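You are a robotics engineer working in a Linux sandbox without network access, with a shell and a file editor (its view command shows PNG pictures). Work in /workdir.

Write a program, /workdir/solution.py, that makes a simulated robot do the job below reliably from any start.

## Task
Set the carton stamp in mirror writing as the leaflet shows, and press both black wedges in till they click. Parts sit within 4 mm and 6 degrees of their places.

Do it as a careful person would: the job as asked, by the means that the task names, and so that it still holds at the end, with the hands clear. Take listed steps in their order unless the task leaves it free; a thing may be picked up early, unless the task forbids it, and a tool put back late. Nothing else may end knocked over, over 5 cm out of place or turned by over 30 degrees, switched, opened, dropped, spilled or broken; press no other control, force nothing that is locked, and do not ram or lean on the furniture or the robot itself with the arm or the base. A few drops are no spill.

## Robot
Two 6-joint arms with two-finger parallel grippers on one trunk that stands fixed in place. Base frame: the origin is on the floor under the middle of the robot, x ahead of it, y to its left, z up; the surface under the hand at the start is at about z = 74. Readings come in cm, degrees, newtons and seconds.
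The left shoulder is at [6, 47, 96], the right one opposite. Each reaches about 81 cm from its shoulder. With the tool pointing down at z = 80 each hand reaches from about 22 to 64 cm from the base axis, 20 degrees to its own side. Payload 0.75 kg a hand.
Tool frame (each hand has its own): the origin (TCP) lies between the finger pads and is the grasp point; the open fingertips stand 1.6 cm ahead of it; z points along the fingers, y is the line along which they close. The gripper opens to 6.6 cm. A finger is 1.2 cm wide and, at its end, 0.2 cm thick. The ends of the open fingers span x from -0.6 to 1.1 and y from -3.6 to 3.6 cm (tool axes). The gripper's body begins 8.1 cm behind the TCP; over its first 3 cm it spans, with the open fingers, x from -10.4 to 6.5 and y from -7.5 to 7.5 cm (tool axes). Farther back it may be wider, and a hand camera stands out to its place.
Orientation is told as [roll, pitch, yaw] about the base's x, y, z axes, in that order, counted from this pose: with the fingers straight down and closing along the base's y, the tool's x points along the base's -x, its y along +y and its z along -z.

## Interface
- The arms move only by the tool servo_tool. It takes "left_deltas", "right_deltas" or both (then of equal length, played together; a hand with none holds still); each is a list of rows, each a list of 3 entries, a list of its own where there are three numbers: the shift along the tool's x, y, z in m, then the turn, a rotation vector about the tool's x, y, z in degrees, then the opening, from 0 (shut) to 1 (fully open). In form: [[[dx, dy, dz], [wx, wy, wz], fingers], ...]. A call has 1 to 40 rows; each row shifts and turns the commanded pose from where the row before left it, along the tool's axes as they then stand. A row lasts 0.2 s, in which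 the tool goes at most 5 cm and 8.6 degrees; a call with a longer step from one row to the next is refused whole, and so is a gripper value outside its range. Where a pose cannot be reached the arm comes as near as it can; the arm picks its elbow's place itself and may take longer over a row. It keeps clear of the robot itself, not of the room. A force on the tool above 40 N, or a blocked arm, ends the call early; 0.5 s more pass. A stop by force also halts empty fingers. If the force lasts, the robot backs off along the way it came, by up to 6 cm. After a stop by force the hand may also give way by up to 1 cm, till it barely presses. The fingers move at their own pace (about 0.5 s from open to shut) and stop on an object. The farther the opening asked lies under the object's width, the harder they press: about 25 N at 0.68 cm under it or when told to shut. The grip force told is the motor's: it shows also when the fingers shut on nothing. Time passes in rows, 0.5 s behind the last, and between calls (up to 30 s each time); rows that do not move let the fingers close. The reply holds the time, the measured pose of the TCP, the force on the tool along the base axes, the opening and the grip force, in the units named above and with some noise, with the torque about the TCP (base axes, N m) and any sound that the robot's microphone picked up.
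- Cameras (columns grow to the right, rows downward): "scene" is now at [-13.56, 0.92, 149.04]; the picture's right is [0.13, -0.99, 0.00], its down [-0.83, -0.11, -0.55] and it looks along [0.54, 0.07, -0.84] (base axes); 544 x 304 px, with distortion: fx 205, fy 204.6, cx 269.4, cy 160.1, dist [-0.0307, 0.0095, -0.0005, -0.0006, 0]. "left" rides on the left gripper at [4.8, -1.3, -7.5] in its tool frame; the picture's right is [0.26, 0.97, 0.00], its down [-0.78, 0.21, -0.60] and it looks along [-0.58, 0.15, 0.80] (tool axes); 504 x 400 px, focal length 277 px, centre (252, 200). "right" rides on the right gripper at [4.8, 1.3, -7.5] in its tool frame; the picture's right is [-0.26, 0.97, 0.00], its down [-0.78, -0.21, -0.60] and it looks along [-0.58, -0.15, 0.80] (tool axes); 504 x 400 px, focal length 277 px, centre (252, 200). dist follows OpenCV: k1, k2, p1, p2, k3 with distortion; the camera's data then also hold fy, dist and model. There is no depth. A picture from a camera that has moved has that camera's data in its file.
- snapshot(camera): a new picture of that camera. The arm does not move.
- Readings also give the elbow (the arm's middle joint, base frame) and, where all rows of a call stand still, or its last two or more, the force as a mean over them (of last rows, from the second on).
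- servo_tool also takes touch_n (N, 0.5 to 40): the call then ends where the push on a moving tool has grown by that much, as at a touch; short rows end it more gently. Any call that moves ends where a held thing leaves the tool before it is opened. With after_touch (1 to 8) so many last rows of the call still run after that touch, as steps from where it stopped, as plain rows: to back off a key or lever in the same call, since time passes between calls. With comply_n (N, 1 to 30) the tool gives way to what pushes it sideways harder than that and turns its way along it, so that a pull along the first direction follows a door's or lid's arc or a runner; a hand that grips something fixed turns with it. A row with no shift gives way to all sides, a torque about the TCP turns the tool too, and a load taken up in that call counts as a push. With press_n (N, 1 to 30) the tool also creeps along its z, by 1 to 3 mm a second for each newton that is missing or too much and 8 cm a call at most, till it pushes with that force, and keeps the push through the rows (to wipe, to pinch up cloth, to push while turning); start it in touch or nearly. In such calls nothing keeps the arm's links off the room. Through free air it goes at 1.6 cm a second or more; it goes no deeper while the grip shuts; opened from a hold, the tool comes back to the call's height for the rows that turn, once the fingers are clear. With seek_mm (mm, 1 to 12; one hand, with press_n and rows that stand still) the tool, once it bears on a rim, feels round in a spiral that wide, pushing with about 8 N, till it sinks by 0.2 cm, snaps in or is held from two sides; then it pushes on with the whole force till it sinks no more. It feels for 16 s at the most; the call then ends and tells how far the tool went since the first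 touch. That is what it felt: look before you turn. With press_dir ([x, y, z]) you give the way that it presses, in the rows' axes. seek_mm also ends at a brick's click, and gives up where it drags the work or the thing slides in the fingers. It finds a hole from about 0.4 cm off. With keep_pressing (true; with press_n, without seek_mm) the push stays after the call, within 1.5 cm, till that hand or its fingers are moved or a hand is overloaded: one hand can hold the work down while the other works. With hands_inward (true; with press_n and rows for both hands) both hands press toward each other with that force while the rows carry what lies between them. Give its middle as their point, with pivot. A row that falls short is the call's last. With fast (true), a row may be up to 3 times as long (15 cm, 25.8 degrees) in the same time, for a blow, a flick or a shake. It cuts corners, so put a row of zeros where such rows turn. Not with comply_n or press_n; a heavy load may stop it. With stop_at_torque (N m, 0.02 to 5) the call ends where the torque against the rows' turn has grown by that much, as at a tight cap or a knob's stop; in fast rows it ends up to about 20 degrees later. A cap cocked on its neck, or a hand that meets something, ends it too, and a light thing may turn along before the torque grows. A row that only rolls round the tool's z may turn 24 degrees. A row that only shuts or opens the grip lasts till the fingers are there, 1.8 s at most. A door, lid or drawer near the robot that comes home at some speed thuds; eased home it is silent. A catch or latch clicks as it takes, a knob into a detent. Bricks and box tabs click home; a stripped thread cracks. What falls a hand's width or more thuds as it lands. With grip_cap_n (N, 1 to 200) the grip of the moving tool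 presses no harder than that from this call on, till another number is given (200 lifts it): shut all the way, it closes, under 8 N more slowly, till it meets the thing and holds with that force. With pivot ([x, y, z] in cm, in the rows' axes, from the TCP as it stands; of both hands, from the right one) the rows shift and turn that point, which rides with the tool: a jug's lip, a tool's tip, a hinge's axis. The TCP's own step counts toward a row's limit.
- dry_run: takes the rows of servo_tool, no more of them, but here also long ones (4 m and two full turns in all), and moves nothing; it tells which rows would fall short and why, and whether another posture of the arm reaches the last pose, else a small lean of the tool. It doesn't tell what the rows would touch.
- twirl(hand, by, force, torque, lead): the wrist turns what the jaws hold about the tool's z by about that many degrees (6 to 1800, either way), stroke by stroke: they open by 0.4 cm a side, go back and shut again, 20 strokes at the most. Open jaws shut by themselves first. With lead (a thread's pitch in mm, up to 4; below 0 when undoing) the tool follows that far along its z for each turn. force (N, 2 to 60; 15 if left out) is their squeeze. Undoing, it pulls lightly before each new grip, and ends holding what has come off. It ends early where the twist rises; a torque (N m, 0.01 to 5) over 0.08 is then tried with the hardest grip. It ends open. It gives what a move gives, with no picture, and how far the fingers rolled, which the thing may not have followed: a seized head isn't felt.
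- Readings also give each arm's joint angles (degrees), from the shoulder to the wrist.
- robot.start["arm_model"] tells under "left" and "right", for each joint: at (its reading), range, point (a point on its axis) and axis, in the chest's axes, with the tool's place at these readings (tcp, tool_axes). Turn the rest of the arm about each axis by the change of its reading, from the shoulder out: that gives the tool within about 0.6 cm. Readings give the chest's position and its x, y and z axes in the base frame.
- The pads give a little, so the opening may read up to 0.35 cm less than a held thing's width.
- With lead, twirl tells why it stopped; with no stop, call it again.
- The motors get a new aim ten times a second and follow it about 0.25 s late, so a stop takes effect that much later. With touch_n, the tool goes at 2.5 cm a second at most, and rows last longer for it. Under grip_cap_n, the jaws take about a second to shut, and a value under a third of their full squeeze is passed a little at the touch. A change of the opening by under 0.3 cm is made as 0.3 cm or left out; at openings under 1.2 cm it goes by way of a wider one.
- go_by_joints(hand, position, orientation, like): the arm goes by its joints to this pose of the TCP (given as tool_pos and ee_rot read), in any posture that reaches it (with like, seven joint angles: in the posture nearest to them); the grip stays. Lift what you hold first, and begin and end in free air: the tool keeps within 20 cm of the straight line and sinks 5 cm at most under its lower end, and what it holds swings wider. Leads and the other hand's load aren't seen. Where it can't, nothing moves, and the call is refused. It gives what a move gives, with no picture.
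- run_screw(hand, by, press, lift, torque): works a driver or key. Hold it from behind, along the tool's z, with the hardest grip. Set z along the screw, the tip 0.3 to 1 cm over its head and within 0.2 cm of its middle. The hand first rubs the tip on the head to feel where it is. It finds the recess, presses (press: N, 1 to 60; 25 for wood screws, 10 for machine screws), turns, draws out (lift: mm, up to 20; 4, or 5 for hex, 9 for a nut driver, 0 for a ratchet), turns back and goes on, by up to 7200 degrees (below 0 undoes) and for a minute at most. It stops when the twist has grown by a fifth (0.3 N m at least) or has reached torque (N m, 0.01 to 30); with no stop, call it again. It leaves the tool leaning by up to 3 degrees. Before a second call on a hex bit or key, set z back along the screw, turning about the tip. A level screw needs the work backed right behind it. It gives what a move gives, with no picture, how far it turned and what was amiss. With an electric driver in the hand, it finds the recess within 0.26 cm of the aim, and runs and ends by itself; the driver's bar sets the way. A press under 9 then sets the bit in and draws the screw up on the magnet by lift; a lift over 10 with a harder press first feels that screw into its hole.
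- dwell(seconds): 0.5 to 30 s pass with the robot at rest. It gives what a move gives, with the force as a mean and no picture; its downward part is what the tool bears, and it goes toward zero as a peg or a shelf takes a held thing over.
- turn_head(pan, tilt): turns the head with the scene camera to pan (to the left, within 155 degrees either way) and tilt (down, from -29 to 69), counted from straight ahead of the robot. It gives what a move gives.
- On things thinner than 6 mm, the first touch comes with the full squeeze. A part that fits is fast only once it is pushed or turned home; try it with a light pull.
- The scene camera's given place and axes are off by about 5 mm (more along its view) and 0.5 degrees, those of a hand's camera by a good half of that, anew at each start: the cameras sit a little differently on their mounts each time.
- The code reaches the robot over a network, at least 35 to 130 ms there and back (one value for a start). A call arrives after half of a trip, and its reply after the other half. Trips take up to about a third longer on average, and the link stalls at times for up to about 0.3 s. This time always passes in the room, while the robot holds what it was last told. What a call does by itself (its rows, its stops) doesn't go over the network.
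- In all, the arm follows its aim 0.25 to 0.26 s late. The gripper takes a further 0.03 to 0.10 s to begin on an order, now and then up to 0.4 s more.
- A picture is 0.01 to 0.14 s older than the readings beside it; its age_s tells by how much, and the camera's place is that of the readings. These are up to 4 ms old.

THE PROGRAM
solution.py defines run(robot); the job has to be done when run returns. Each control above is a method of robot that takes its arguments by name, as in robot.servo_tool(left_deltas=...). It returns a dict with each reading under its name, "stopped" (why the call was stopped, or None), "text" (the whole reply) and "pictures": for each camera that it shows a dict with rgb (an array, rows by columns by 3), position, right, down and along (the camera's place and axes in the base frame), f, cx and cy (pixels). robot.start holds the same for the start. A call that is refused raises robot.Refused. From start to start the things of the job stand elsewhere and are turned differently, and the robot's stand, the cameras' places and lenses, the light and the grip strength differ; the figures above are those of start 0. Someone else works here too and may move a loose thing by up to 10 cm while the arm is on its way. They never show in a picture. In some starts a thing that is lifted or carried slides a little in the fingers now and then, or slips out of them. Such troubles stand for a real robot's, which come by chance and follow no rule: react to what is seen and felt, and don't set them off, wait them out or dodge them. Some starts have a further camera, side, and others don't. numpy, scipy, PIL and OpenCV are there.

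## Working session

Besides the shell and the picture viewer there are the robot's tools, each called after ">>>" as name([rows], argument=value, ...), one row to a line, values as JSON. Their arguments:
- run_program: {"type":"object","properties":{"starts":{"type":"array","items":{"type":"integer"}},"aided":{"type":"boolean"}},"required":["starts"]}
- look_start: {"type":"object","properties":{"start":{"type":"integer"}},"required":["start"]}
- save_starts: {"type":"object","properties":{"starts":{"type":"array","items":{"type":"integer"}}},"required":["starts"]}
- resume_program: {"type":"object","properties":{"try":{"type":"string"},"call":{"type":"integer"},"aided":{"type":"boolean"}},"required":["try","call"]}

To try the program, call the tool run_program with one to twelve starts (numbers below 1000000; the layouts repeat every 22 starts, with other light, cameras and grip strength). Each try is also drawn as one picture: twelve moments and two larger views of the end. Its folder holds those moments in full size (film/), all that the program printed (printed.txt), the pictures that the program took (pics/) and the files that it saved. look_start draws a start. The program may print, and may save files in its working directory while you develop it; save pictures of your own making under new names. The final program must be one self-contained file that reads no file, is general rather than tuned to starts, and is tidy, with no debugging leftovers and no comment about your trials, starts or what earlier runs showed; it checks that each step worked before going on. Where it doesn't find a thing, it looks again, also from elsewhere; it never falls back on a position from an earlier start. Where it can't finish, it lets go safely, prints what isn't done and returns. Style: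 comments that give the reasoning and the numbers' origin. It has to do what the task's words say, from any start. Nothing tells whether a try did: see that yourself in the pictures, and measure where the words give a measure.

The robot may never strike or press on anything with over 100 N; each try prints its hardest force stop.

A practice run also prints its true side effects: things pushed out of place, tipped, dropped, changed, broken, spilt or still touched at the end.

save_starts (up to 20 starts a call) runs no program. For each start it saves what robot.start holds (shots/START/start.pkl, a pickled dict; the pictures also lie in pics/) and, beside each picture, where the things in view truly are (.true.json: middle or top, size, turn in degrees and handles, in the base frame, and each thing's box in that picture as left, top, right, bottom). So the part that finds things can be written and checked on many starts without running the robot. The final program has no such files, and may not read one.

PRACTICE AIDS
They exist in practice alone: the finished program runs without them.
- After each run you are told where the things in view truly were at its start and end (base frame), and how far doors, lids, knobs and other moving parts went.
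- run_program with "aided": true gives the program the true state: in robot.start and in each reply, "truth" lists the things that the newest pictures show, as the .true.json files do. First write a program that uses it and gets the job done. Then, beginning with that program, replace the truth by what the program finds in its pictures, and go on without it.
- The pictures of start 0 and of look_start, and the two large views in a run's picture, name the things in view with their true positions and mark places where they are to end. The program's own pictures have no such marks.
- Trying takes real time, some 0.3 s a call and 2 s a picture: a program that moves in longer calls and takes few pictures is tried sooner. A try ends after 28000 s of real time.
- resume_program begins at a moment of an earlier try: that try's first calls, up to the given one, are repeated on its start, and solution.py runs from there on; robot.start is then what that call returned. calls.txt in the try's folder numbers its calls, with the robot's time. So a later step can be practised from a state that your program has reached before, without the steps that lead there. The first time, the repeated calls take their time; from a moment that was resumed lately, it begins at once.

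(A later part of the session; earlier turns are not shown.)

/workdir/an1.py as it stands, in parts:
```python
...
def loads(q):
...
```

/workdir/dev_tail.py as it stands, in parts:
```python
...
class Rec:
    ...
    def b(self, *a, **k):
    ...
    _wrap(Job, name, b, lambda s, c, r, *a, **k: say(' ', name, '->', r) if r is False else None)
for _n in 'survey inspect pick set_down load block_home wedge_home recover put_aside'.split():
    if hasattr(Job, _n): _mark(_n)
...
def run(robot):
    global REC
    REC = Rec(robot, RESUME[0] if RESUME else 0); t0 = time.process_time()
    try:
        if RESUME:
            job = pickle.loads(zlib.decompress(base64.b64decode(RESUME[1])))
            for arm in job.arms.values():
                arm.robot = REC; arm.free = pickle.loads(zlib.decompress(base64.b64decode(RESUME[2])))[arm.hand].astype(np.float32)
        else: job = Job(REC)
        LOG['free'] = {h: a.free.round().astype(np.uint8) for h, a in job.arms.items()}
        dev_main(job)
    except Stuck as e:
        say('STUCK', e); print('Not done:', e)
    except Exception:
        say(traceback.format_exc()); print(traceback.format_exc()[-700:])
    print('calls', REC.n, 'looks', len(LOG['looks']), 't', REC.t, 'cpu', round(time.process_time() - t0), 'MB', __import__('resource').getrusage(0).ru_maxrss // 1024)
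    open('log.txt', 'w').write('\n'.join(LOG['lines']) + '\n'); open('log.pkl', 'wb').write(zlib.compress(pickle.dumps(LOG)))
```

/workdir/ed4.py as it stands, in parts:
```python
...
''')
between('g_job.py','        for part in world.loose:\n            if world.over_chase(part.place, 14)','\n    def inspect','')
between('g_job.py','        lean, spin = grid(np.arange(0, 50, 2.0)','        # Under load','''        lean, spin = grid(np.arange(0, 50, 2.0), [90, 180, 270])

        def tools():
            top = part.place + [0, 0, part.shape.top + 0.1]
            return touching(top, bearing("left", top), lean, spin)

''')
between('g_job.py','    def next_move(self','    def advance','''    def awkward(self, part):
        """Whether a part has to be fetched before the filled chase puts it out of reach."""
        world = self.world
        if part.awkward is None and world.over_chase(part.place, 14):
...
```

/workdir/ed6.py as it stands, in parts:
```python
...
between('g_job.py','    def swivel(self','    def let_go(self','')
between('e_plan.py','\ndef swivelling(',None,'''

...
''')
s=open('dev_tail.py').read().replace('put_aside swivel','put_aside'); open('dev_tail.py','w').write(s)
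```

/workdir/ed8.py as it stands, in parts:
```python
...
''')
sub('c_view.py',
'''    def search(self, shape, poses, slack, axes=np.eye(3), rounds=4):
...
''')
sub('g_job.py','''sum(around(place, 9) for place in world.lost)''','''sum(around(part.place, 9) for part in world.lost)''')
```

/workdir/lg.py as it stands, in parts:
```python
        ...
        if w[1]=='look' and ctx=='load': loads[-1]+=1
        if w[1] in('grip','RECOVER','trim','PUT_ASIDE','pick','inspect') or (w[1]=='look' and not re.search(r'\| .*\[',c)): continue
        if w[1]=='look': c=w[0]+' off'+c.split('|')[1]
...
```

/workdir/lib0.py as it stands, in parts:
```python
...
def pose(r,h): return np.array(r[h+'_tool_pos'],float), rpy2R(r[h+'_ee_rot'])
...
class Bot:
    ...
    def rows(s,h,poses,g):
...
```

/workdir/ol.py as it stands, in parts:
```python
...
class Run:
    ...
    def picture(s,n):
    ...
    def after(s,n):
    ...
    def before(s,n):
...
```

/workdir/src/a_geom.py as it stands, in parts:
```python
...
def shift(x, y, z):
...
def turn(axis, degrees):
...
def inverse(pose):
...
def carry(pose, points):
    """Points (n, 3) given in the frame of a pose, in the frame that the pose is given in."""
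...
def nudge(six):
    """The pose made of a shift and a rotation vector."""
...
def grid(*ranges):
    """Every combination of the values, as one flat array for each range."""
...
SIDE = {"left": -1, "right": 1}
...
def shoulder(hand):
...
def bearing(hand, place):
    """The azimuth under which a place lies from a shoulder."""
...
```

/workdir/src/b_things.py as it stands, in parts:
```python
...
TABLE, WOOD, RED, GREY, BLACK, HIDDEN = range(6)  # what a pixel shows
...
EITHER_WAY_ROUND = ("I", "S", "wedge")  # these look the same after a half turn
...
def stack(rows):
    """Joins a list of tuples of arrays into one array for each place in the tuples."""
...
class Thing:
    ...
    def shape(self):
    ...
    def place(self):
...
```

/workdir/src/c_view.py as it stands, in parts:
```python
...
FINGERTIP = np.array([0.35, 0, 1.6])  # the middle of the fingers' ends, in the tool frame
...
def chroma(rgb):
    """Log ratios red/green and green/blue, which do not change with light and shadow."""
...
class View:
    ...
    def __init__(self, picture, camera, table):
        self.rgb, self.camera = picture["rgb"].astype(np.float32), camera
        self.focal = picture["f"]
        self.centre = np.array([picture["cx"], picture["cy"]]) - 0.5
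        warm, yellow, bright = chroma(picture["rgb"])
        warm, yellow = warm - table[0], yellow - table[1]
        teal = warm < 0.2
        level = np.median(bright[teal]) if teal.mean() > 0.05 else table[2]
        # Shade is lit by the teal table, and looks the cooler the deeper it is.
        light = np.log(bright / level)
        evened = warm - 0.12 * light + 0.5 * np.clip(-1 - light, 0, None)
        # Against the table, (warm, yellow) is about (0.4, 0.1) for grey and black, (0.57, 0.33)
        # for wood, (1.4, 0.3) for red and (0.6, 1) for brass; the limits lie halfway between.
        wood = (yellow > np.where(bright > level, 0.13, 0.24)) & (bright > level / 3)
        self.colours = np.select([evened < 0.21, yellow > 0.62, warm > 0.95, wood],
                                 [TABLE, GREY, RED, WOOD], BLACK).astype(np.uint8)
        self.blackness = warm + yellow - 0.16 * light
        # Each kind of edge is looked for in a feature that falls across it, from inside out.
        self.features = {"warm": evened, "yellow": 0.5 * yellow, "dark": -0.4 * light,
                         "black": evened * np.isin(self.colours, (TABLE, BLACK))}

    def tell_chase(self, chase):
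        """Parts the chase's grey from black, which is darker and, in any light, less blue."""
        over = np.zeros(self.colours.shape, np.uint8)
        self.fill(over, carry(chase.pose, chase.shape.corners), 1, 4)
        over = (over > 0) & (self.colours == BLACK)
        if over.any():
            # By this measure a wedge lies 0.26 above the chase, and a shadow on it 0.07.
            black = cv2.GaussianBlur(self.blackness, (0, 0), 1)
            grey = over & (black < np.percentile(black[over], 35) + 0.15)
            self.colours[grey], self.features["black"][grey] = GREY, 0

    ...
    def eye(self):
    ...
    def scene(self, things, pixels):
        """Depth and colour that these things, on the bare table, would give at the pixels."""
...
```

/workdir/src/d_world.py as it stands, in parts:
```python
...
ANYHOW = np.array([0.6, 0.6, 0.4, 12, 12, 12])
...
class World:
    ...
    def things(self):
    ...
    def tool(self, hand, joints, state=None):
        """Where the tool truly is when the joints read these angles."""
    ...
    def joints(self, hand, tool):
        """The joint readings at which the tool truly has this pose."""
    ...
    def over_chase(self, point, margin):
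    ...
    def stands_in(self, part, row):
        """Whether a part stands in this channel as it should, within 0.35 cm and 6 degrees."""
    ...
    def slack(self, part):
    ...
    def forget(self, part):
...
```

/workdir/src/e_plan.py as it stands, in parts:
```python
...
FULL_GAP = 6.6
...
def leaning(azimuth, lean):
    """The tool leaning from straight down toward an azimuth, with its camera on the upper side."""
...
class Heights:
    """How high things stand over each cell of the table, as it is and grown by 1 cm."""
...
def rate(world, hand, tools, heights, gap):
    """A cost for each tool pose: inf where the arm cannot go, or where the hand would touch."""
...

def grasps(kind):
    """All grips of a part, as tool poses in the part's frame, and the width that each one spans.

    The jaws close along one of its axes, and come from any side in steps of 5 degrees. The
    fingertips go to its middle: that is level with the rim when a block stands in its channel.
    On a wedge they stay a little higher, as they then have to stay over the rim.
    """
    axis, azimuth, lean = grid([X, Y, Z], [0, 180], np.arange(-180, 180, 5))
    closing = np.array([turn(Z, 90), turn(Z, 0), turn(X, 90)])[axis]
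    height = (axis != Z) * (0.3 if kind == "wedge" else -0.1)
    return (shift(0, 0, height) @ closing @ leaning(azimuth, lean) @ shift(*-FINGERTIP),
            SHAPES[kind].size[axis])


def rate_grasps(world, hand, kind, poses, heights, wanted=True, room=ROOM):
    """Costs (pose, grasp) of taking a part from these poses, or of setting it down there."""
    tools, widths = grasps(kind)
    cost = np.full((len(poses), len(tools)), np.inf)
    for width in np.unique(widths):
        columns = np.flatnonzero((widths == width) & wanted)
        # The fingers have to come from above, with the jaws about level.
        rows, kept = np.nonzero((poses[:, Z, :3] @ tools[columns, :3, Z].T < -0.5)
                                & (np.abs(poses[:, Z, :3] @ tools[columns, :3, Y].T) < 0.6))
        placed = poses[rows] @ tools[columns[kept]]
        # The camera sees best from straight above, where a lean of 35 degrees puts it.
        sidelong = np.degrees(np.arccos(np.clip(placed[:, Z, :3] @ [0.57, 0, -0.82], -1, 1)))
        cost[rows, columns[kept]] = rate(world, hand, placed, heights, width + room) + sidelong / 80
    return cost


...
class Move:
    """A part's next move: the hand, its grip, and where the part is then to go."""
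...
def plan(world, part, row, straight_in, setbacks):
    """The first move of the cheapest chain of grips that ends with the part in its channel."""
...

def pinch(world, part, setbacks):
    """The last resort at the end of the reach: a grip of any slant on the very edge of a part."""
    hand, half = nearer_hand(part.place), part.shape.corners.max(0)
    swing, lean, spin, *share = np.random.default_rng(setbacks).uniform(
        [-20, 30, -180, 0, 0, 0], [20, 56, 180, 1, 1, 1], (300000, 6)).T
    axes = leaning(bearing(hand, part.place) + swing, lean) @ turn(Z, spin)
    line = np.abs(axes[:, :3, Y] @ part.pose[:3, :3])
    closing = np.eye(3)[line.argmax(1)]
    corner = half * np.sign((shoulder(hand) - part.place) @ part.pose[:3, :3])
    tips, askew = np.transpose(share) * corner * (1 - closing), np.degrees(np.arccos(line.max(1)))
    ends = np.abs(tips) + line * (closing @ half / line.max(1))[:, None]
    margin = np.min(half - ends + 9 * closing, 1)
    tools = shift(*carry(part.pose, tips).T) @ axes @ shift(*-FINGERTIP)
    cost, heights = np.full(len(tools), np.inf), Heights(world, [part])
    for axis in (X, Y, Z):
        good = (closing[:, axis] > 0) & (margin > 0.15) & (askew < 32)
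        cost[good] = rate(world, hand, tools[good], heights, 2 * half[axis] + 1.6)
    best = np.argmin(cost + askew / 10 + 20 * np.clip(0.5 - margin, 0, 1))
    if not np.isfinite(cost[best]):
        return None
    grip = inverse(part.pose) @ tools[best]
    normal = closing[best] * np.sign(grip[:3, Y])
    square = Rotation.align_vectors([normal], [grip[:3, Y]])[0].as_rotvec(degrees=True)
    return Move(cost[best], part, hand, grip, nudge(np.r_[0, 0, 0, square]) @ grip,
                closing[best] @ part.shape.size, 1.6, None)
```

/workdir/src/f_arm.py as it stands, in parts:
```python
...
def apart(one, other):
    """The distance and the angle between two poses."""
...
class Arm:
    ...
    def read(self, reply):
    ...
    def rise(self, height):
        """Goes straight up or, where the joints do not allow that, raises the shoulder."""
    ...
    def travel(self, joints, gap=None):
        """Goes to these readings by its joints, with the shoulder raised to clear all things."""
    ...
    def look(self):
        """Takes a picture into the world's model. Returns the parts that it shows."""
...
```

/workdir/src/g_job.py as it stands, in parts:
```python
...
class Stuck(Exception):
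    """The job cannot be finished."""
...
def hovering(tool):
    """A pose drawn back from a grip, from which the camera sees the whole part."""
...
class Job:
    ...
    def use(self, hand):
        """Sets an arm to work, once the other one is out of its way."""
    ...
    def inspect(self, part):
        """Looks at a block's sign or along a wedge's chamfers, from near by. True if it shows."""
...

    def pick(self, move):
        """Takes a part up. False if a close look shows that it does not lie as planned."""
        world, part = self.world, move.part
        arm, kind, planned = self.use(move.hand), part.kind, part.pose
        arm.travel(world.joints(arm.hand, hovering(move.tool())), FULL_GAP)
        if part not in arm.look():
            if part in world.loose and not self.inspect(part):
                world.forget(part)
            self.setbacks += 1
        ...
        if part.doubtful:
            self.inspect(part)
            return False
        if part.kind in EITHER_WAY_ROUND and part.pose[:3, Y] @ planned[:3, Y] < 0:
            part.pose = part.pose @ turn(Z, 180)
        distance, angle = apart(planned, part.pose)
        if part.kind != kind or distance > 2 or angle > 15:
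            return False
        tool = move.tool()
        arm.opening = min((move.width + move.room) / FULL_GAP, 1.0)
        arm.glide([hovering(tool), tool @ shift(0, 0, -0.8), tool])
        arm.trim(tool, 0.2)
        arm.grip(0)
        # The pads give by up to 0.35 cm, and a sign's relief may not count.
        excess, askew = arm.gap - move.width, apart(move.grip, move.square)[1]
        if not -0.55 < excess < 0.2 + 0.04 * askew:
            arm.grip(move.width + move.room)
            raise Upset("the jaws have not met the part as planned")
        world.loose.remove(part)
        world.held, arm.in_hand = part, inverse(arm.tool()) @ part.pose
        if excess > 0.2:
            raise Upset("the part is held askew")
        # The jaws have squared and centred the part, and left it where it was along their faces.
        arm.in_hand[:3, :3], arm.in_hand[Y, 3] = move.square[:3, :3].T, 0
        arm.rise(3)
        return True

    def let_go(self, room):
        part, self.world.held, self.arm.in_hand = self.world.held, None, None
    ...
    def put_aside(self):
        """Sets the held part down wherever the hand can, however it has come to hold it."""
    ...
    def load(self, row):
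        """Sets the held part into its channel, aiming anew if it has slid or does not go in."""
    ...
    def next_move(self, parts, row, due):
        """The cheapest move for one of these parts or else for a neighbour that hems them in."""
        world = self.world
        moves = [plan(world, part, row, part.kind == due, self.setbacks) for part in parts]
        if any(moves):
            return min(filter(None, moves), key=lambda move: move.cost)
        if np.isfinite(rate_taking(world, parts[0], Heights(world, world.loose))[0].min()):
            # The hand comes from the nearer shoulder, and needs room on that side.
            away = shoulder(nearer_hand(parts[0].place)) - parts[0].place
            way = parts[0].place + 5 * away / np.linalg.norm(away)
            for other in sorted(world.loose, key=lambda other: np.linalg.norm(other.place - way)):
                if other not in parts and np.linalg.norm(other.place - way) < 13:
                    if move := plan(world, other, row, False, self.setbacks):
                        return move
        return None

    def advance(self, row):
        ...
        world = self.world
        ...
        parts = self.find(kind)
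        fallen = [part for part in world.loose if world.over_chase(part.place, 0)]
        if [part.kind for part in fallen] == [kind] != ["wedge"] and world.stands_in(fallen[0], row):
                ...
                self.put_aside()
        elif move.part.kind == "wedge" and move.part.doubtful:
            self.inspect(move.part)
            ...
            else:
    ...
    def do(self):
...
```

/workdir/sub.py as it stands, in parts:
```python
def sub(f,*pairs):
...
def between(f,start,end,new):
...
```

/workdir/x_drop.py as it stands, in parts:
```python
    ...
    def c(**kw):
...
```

View /workdir/v/a.png

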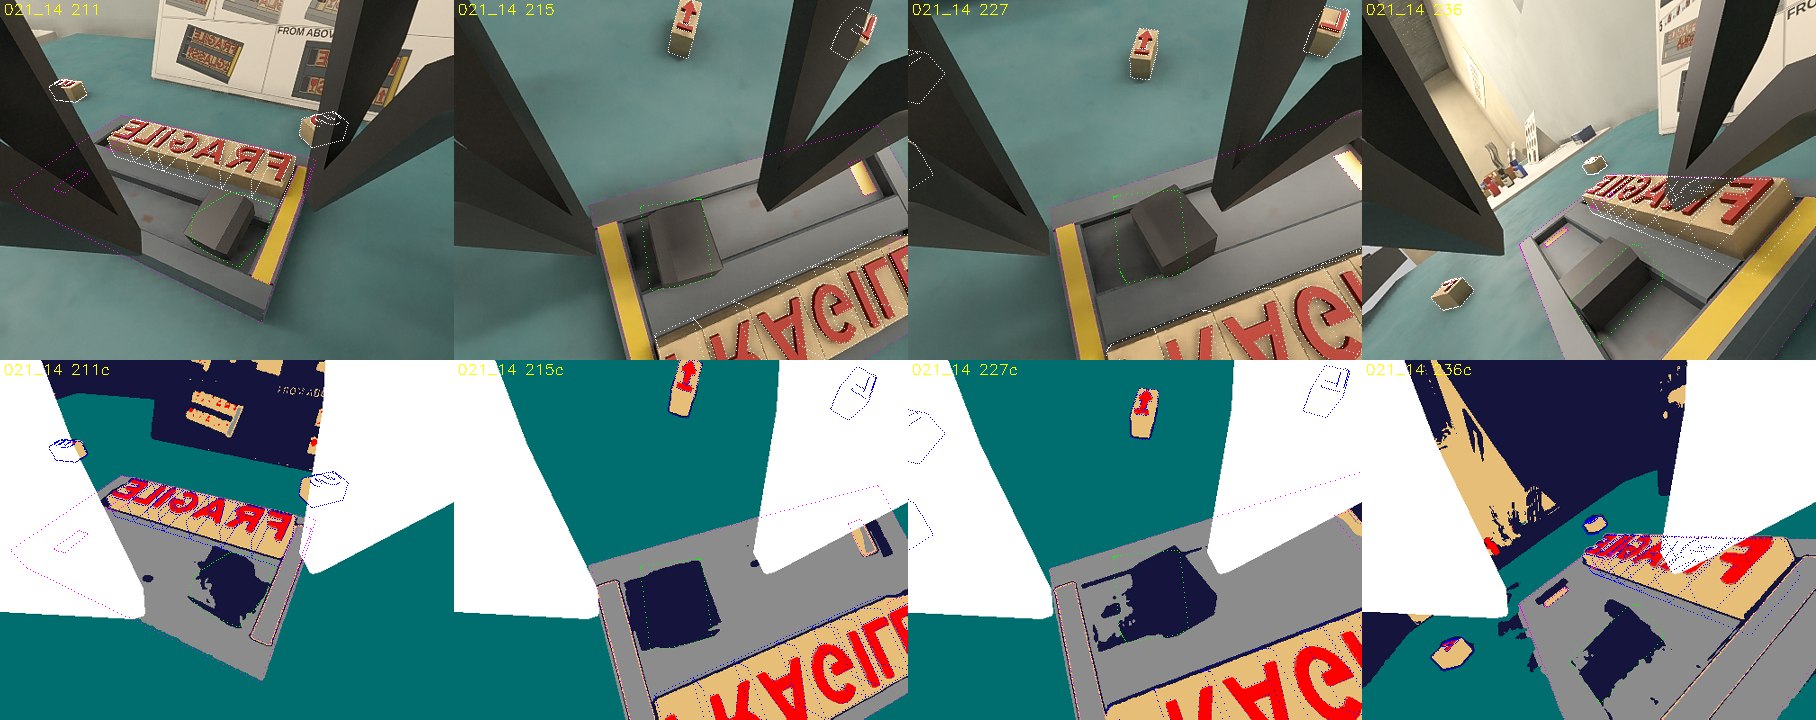

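```bash
cd /workdir; cat > an16.py <<'EOF'
exec(open('/workdir/ol.py').read())
D=[]
for name in sorted(glob.glob('runs/016_*')+glob.glob('runs/021_start[135]*')):
    R=Run(name); k=0
    for n in sorted(R.looks):
        a=pickle.loads(R.looks[n]['after']); W=a.world
        ws=[t for t in W.things() if t.kind=='wedge' and W.over_chase(t.place,0)]
        if not ws or any(t in W.loose for t in ws) or min(np.linalg.norm(t.place-a.tool()[:3,3]) for t in ws)>9: continue
        k+=1
        if k%2: continue
        a=R.after(n); v=a.view; W=a.world
        px=np.stack(grid(np.arange(0,504,3.),np.arange(0,400,3.)),1); d,c=v.scene(W.things(),px); c=c.reshape(168,134).T
        warm,yellow,bright=[x[::3,::3] for x in chroma(R.picture(n)['rgb'])]; col=v.colours[::3,::3]
        ok=np.isin(col,(GREY,BLACK))&(yellow-a.table[1]<0.62); er=lambda m:cv2.erode(m.astype('u1'),np.ones((3,3)))>0
        g=er((c==GREY)&ok); b=er((c==BLACK)&ok)
        if g.sum()<300 or b.sum()<60: continue
        F=np.stack([warm,yellow,np.log(bright)],-1); F=F-np.median(F[g],0)
        D.append((name[-8:],n,F[g],F[b]))
pickle.dump(D,open('/tmp/wd.pkl','wb'))
R=Run('runs/021_start14'); 
print(len(D))
G=np.vstack([d[2] for d in D]); B=np.vstack([d[3] for d in D])
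for lo,hi in ((-3,-1.4),(-1.4,-1),(-1,-.7),(-.7,-.4),(-.4,-.1),(-.1,1)):
    g=G[(G[:,2]>lo)&(G[:,2]<hi)]; b=B[(B[:,2]>lo)&(B[:,2]<hi)]
    print(lo,hi,len(g),len(b),'grey warm',np.percentile(g[:,0],[5,50,95]),'yel',np.percentile(g[:,1],[5,50,95]),'| wedge warm',np.percentile(b[:,0],[5,50,95]),'yel',np.percentile(b[:,1],[5,50,95]))
for w in ((1,1,-.16),(1,.5,-.1),(1,.5,-.05),(1,.3,-.05),(1,0,-.03),(1,0.5,0),(1,0,0),(1,.7,-.07)):
    g=G@w; b=B@w; ts=np.linspace(0,.3,61); e=[(np.mean(g[G[:,2]<-.5]>t),np.mean(b<t),np.mean(g>t)) for t in ts]; k=np.argmin(np.sum(e,1)); print(w,round(ts[k],3),np.round(e[k],3))
a=R.after(227); warm,yellow,bright=chroma(R.picture(227)['rgb']); F=np.stack([warm,yellow,np.log(bright)],-1)[::-1,::-1]
at=lambda x,y:F[int(y/.9)-3:int(y/.9)+4,int((x-908)/.9)-3:int((x-908)/.9)+4].mean((0,1))
base=at(1240,250); print('shadow',at(1125,240)-base,at(1135,265)-base,at(1110,270)-base,'wedge',at(1180,215)-base,at(1155,235)-base,at(1195,255)-base)
EOF
python an16.py
```

```text
84
-3 -1.4 2581 227 grey warm [-0.15 -0.08  0.03] yel [-0.06 -0.    0.07] | wedge warm [-0.04  0.02  0.11] yel [-0.02  0.04  0.16]
-1.4 -1 3490 6298 grey warm [-0.11 -0.04  0.06] yel [-0.05  0.    0.08] | wedge warm [-0.03  0.02  0.08] yel [-0.05  0.02  0.09]
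-1 -0.7 4729 3591 grey warm [-0.06 -0.    0.06] yel [-0.04  0.01  0.06] | wedge warm [-0.    0.05  0.13] yel [-0.03  0.02  0.1 ]
-0.7 -0.4 13788 15798 grey warm [-0.04 -0.    0.04] yel [-0.02  0.    0.04] | wedge warm [0.06 0.09 0.11] yel [0.03 0.05 0.08]
-0.4 -0.1 36646 11749 grey warm [-0.03 -0.    0.03] yel [-0.02  0.    0.02] | wedge warm [0.06 0.09 0.1 ] yel [0.03 0.05 0.07]
-0.1 1 161423 4260 grey warm [-0.01  0.    0.02] yel [-0.01 -0.    0.01] | wedge warm [0.07 0.08 0.1 ] yel [0.03 0.04 0.06]
(1, 1, -0.16) 0.155 [0.29 0.19 0.03]
(1, 0.5, -0.1) 0.1 [0.24 0.06 0.03]
(1, 0.5, -0.05) 0.09 [0.12 0.14 0.01]
(1, 0.3, -0.05) 0.08 [0.13 0.12 0.01]
(1, 0, -0.03) 0.06 [0.11 0.12 0.01]
(1, 0.5, 0) 0.075 [0.05 0.21 0.01]
(1, 0, 0) 0.05 [0.06 0.19 0.01]
(1, 0.7, -0.07) 0.1 [0.16 0.11 0.02]
shadow [-0.02  0.02 -0.96] [-0.01  0.02 -1.08] [-0.03 -0.01 -1.04] wedge [ 0.06  0.05 -0.92] [ 0.06  0.05 -0.74] [ 0.07  0.11 -1.27]
```

```bash
cd /workdir; cat > an17.py <<'EOF'
import pickle,numpy as np
D=pickle.load(open('/tmp/wd.pkl','rb'))
for w in ((1,1,-.16),(1,.5,-.1),(1,.5,-.07),(1,.5,-.05),(1,.3,-.06)):
    for t in (0.08,0.09,0.1,0.11,0.12,0.15):
        e=[]
        for _,_,G,B in D:
            g,b=G@w,B@w; thr=np.percentile(np.r_[g,b],35)+t
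            e.append((np.sum(g>thr)/len(b),np.mean(b<thr)))
        e=np.array(e); print(w,t,e.mean(0).round(2),np.percentile(e,90,axis=0).round(2),end=' | ')
    print()
EOF
python an17.py
```

```text
(1, 1, -0.16) 0.08 [0.96 0.01] [1.57 0.02] | (1, 1, -0.16) 0.09 [0.83 0.01] [1.35 0.02] | (1, 1, -0.16) 0.1 [0.71 0.02] [1.16 0.04] | (1, 1, -0.16) 0.11 [0.6  0.03] [1.02 0.06] | (1, 1, -0.16) 0.12 [0.52 0.04] [0.86 0.17] | (1, 1, -0.16) 0.15 [0.34 0.11] [0.63 0.46] | 
(1, 0.5, -0.1) 0.08 [0.47 0.02] [0.81 0.06] | (1, 0.5, -0.1) 0.09 [0.39 0.04] [0.65 0.1 ] | (1, 0.5, -0.1) 0.1 [0.32 0.07] [0.55 0.25] | (1, 0.5, -0.1) 0.11 [0.27 0.12] [0.49 0.41] | (1, 0.5, -0.1) 0.12 [0.23 0.17] [0.4  0.53] | (1, 0.5, -0.1) 0.15 [0.13 0.43] [0.24 0.82] | 
(1, 0.5, -0.07) 0.08 [0.32 0.08] [0.56 0.25] | (1, 0.5, -0.07) 0.09 [0.26 0.12] [0.49 0.35] | (1, 0.5, -0.07) 0.1 [0.21 0.17] [0.43 0.46] | (1, 0.5, -0.07) 0.11 [0.18 0.24] [0.36 0.56] | (1, 0.5, -0.07) 0.12 [0.14 0.33] [0.27 0.66] | (1, 0.5, -0.07) 0.15 [0.07 0.7 ] [0.13 0.96] | 
(1, 0.5, -0.05) 0.08 [0.25 0.15] [0.48 0.44] | (1, 0.5, -0.05) 0.09 [0.2  0.21] [0.41 0.5 ] | (1, 0.5, -0.05) 0.1 [0.16 0.27] [0.29 0.57] | (1, 0.5, -0.05) 0.11 [0.12 0.36] [0.2  0.66] | (1, 0.5, -0.05) 0.12 [0.1  0.48] [0.17 0.76] | (1, 0.5, -0.05) 0.15 [0.05 0.85] [0.09 0.99] | 
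(1, 0.3, -0.06) 0.08 [0.25 0.11] [0.48 0.32] | (1, 0.3, -0.06) 0.09 [0.2  0.18] [0.41 0.45] | (1, 0.3, -0.06) 0.1 [0.16 0.26] [0.3  0.55] | (1, 0.3, -0.06) 0.11 [0.12 0.36] [0.22 0.7 ] | (1, 0.3, -0.06) 0.12 [0.09 0.49] [0.17 0.81] | (1, 0.3, -0.06) 0.15 [0.04 0.9 ] [0.09 0.99] | 
```

```bash
cd /workdir; cat > ed10.py <<'EOF'
from sub import *
sub('c_view.py','self.blackness = warm + yellow - 0.16 * light','self.blackness = warm + 0.5 * yellow - 0.1 * light',
'# By this measure a wedge lies 0.26 above the chase, and a shadow on it 0.07.','# By this measure a wedge lies 0.15 above the chase, and a shadow on it 0.06.',
'np.percentile(black[over], 35) + 0.15)','np.percentile(black[over], 35) + 0.105)')
sub('e_plan.py','''        # The camera sees best from straight above, where a lean of 35 degrees puts it.
        sidelong = np.degrees(np.arccos(np.clip(placed[:, Z, :3] @ [0.57, 0, -0.82], -1, 1)))
        cost[rows, columns[kept]] = rate(world, hand, placed, heights, width + room) + sidelong / 80
''','''        cost[rows, columns[kept]] = rate(world, hand, placed, heights, width + room) + slant(placed)
''',
'''def grasps(kind):
''','''def slant(tools):
    """A cost for a slanting view. The camera looks straight down at a lean of 35 degrees."""
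    return np.degrees(np.arccos(np.clip(tools[:, Z, :3] @ [0.57, 0, -0.82], -1, 1))) / 80


def grasps(kind):
''')
between('e_plan.py','def pinch(',None,'''def pinch(world, part, hand, setbacks, near=None):
    """The best of many random grips of any slant, if need be on the very edge of a part.

    If a tool pose is given as near, the grip stays close to it.
    """
    half, away = part.shape.corners.max(0), shoulder(hand) - part.place
    # At the end of the reach, only a grip from the shoulder's side on the near corner will do.
    sweep, upright, beyond = (20, 30, 0) if np.linalg.norm(away[:2]) > 69 else (80, 0, -0.5)
    swing, lean, spin, *share = np.random.default_rng(setbacks).uniform(
        [-sweep, upright, -180] + [beyond] * 3, [sweep, 56, 180, 1, 1, 1], (250000, 6)).T
    axes = leaning(bearing(hand, part.place) + swing, lean) @ turn(Z, spin)
    line = np.abs(axes[:, :3, Y] @ part.pose[:3, :3])
    closing, askew = np.eye(3)[line.argmax(1)], np.degrees(np.arccos(line.max(1)))
    tips = np.transpose(share) * half * np.sign(away @ part.pose[:3, :3]) * (1 - closing)
    # The margin is how far from the edges of their faces the fingertips close.
    ends = np.abs(tips) + line * (closing @ half / line.max(1))[:, None]
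    margin = np.min(np.where(closing, np.inf, half - ends), 1)
    tools = shift(*carry(part.pose, tips).T) @ axes @ shift(*-FINGERTIP)
    cost = askew / 7 + slant(tools) + 20 * (0.5 - margin).clip(0) + 2 * (0.9 - margin).clip(0)
    good = (margin > 0.15) & (askew < 32)
    if near is not None:
        distance, angle = apart(near, tools)
        cost, good = cost + angle / 15, good & (distance < 3) & (angle < 25)
    heights, total = Heights(world, [part]), np.full((2, len(tools)), np.inf)
    for (k, room), axis in itertools.product(enumerate((1.6, 0.9)), (X, Y, Z)):
        chosen = good & (closing[:, axis] > 0)
        total[k, chosen] = (cost[chosen] + 2 * k
                            + rate(world, hand, tools[chosen], heights, 2 * half[axis] + room))
    if not np.isfinite(total.min()):
        return None
    k, best = np.unravel_index(np.argmin(total), total.shape)
    grip = inverse(part.pose) @ tools[best]
    normal = closing[best] * np.sign(grip[:3, Y])
    square = Rotation.align_vectors([normal], [grip[:3, Y]])[0].as_rotvec(degrees=True)
    return Move(total.min(), part, hand, grip, nudge(np.r_[0, 0, 0, square]) @ grip,
                closing[best] @ part.shape.size, (1.6, 0.9)[k], None)


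def cheapest(moves):
    return min(filter(None, moves), key=lambda move: move.cost, default=None)

''')
between('g_job.py','    def pick(self, move):','        tool = move.tool()\n','''    def approach(self, move):
        """Brings the hand before a part and looks at it. False if it is not seen there."""
        world, part, arm = self.world, move.part, self.use(move.hand)
        arm.travel(world.joints(arm.hand, hovering(move.tool())), FULL_GAP)
        if part in arm.look():
            return True
        if part in world.loose and not self.inspect(part):
            world.forget(part)
        self.setbacks += 1
        return False

    def pick(self, move):
        """Takes a part up. False if a close look shows that it does not lie as planned."""
        part, kind, planned = move.part, move.part.kind, move.part.pose
        if not self.approach(move):
            return False
        if part.doubtful:
            self.inspect(part)
            return False
        if part.kind in EITHER_WAY_ROUND and part.pose[:3, Y] @ planned[:3, Y] < 0:
            part.pose = part.pose @ turn(Z, 180)
        distance, angle = apart(planned, part.pose)
        if part.kind != kind or distance > 2 or angle > 15:
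            return False
        self.take(move)
        return True

    def rescue(self, part):
        """Fetches a part that lies askew, on the chase or far out, and sets it down in the open."""
        move = cheapest(pinch(self.world, part, hand, self.setbacks) for hand in SIDE)
        if move is None:
            if len(part.sights) > 3:
                raise Stuck(f"the '{part.kind}' lies where no hand can take it")
            self.setbacks += 1
            self.inspect(part)
            return
        planned = move.tool()
        if self.approach(move):
            if move := pinch(self.world, part, move.hand, self.setbacks, planned):
                self.take(move)
                self.put_aside()

    def take(self, move):
        """Closes the jaws on the part before the hand, and lifts it."""
        world, arm, part = self.world, self.arm, move.part
''')
sub('g_job.py','''        arm.rise(3)
        return True

    def let_go(''','''        arm.rise(3)

    def let_go(''',
'''        moves = [plan(world, part, row, part.kind == due, self.setbacks) for part in parts]
        if any(moves):
            return min(filter(None, moves), key=lambda move: move.cost)
''','''        if move := cheapest(plan(world, part, row, part.kind == due, self.setbacks)
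                            for part in parts):
            return move
''')
between('g_job.py','        fallen = [part for part in world.loose if world.over','        elif move.part.kind == "wedge" and move.part.doubtful','''        for part in world.loose:
            if part.kind == kind != "wedge" and world.stands_in(part, row):
                world.loose.remove(part)
                return world.rows[row].append(part)
            if world.over_chase(part.place, 0) or world.slack(part) is ANYHOW:
                return self.rescue(part)
        parts = list(filter(self.awkward, world.loose))[:1] or parts
        move = self.next_move(parts, row, kind)
        if move is None:
            self.rescue(parts[0])
''')
s=open('dev_tail.py').read().replace("recover put_aside'","recover put_aside rescue take'").replace("for _n in 'survey inspect","for _n in 'survey inspect"); open('dev_tail.py','w').write(s)
s=open('lg.py').read().replace("if w[1] in('grip',","if w[1] in('TAKE','grip',"); open('lg.py','w').write(s)
EOF
python ed10.py; sed -n '/def advance/,/def recover/p' src/g_job.py
cat > t9.py <<'EOF'
exec(open('/workdir/ol.py').read())
for arg in sys.argv[1:]:
    name,n=arg.split(':'); n=int(n); R=Run('runs/'+name.replace('_','_start'))
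    a=R.before(n); W=a.world
    for p in list(W.loose):
        if W.over_chase(p.place,2.5): W.forget(p)
    W.lost=[t for t in W.lost if isinstance(t,Thing)]; a.look()
    for p in W.loose:
        if W.over_chase(p.place,0) or min(np.linalg.norm((shoulder(h)-p.place)[:2]) for h in SIDE)>72:
            for h in SIDE:
                t0=time.time(); m=pinch(W,p,h,0)
                print(arg,p.kind,p.place,h,'%.1fs'%(time.time()-t0),m and (round(m.cost,1),m.width,m.room,round(apart(m.grip,m.square)[1]),carry(m.grip,FINGERTIP[None])[0],W.joints(h,m.tool()).round()))
print(__import__('resource').getrusage(0).ru_maxrss//1024)
EOF
python t9.py 021_2:57 021_6:44 021_5:304 021_14:215 021_3:194; python t8.py 0.9 021_14:211,215,227,236; grep -n "PICK S" runs/020_start9/log.txt | head -3
```

```text
    def advance(self, row):
        """Takes the next step toward filling a row."""
        world = self.world
        if world.held is not None:
            return self.put_aside()
        if world.rows[row] and not world.rows[row][-1].home:
            last = world.rows[row][-1]
            return self.wedge_home(row) if last.kind == "wedge" else self.block_home(row)
        kind = ORDER[row][len(world.rows[row])]
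        parts = self.find(kind)
        for part in world.loose:
            if part.kind == kind != "wedge" and world.stands_in(part, row):
                world.loose.remove(part)
                return world.rows[row].append(part)
            if world.over_chase(part.place, 0) or world.slack(part) is ANYHOW:
                return self.rescue(part)
        parts = list(filter(self.awkward, world.loose))[:1] or parts
        move = self.next_move(parts, row, kind)
        if move is None:
            self.rescue(parts[0])
        elif move.part.kind == "wedge" and move.part.doubtful:
            self.inspect(move.part)
        elif self.pick(move):
            if move.goal is None:
                self.load(row)
            else:
                self.set_down(move.goal)

    def recover(self):
021_2:57 F [57.61 11.55 76.6 ] left 0.7s (np.float64(0.2), np.float64(2.4), 1.6, 0, array([ 0.  ,  0.53, -0.1 ]), array([  41.,   53.,   65.,  -28.,   41., -118.]))
021_2:57 F [57.61 11.55 76.6 ] right 0.2s None
021_6:44 F [57.25  2.82 77.09] left 0.5s (np.float64(0.3), np.float64(2.4), 1.6, 1, array([-0.  , -0.29, -0.06]), array([  44.,   56.,   60.,  -18.,   30., -141.]))
021_6:44 F [57.25  2.82 77.09] right 0.4s (np.float64(2.5), np.float64(4.0), 1.6, 9, array([ 0.63, -0.  ,  0.15]), array([ 42.,  65.,  40.,  11.,  39., 150.]))
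021_5:304 G [51.73  9.83 76.83] left 0.9s (np.float64(0.4), np.float64(4.0), 1.6, 1, array([-0.44, -0.  , -0.14]), array([  45.,   46.,   78.,  -29.,   39., -128.]))
021_5:304 G [51.73  9.83 76.83] right 0.5s (np.float64(4.2), np.float64(3.0), 1.6, 11, array([ 0.  , -0.04, -0.17]), array([ 50.,  69.,  37.,  14.,  34., 142.]))
021_14:215 wedge [ 51.05 -13.24  77.56] left 0.5s (np.float64(1.8), np.float64(2.2), 1.6, 2, array([ 0.  , -1.1 , -0.69]), array([ 56.,  64.,  51., -50.,  15., 143.]))
021_14:215 wedge [ 51.05 -13.24  77.56] right 0.6s (np.float64(0.6), np.float64(4.0), 1.6, 1, array([ 0.17,  0.  , -0.28]), array([28., 54., 58., 27., 68., 18.]))
021_3:194 L [51.51  0.89 76.99] left 0.7s (np.float64(0.2), np.float64(4.0), 1.6, 1, array([ 0.17, -0.  ,  0.02]), array([  54.,   56.,   65.,  -47.,   42., -100.]))
021_3:194 L [51.51  0.89 76.99] right 0.5s (np.float64(0.6), np.float64(4.0), 1.6, 2, array([-0.23,  0.  , -0.03]), array([  56.,   64.,   43.,  -34.,   57., -104.]))
414
021_14 211 0.6s  wedge/wedge err [-0.3 -1.2  0.8] tilt 146/89 z[-0.4  0.4] in [False, False]
021_14 215 0.6s  wedge/wedge err [ 0.1 -1.1  0.6] tilt 111/89 z[0.9 0.1] in [False, False]
021_14 227 0.6s  wedge/wedge err [ 0.4 -0.7  0.2] tilt 97/90 z[-0.2  1. ] in [False, False]
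021_14 236 0.6s  wedge/wedge err [ 0.3 -1.4  0.5] tilt 84/90 z[ 1.  -0.1] in [False, False]
1:  22 PICK S [66.5 -3.2 75.2] right w4.0 sk11 cost 6.3 q[ 38.  69.  44. -25.  18.  42.] goal None
7:  26 PICK S [66.3 -3.1 75.3] right w4.0 sk12 cost 6.2 q[ 37.  69.  43. -15.  20.  31.] goal None
```

```bash
cd /workdir; python - <<'EOF'
exec(open('/workdir/ol.py').read())
R=Run('runs/020_start9'); m=[m for m in R.L['marks'] if m[1]=='pick'][0]; J=pickle.loads(m[2]); W=J.world
p=[p for p in W.loose if p.kind=='S' and p.place[0]>64][0]
for s in range(3):
  for h in SIDE:
    m=pinch(W,p,h,s); print(h,np.linalg.norm((shoulder(h)-p.place)[:2]),m and (round(m.cost,1),m.width,m.room,round(apart(m.grip,m.square)[1]),carry(m.grip,FINGERTIP[None])[0],W.joints(h,m.tool()).round()))
EOF
python build.py dev x_drop.py
```

```text
left 78.572314138186 None
right 74.69674480712673 (np.float64(15.7), np.float64(4.0), 1.6, 18, array([0.4 , 0.  , 0.56]), array([36., 69., 43., -7., 17., 17.]))
left 78.572314138186 None
right 74.69674480712673 (np.float64(15.6), np.float64(4.0), 1.6, 11, array([ 0.74, -0.  ,  0.57]), array([ 38.,  69.,  44., -25.,  18.,  42.]))
left 78.572314138186 None
right 74.69674480712673 (np.float64(16.4), np.float64(4.0), 1.6, 13, array([0.71, 0.  , 0.72]), array([ 38.,  69.,  43., -22.,  19.,  36.]))
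```

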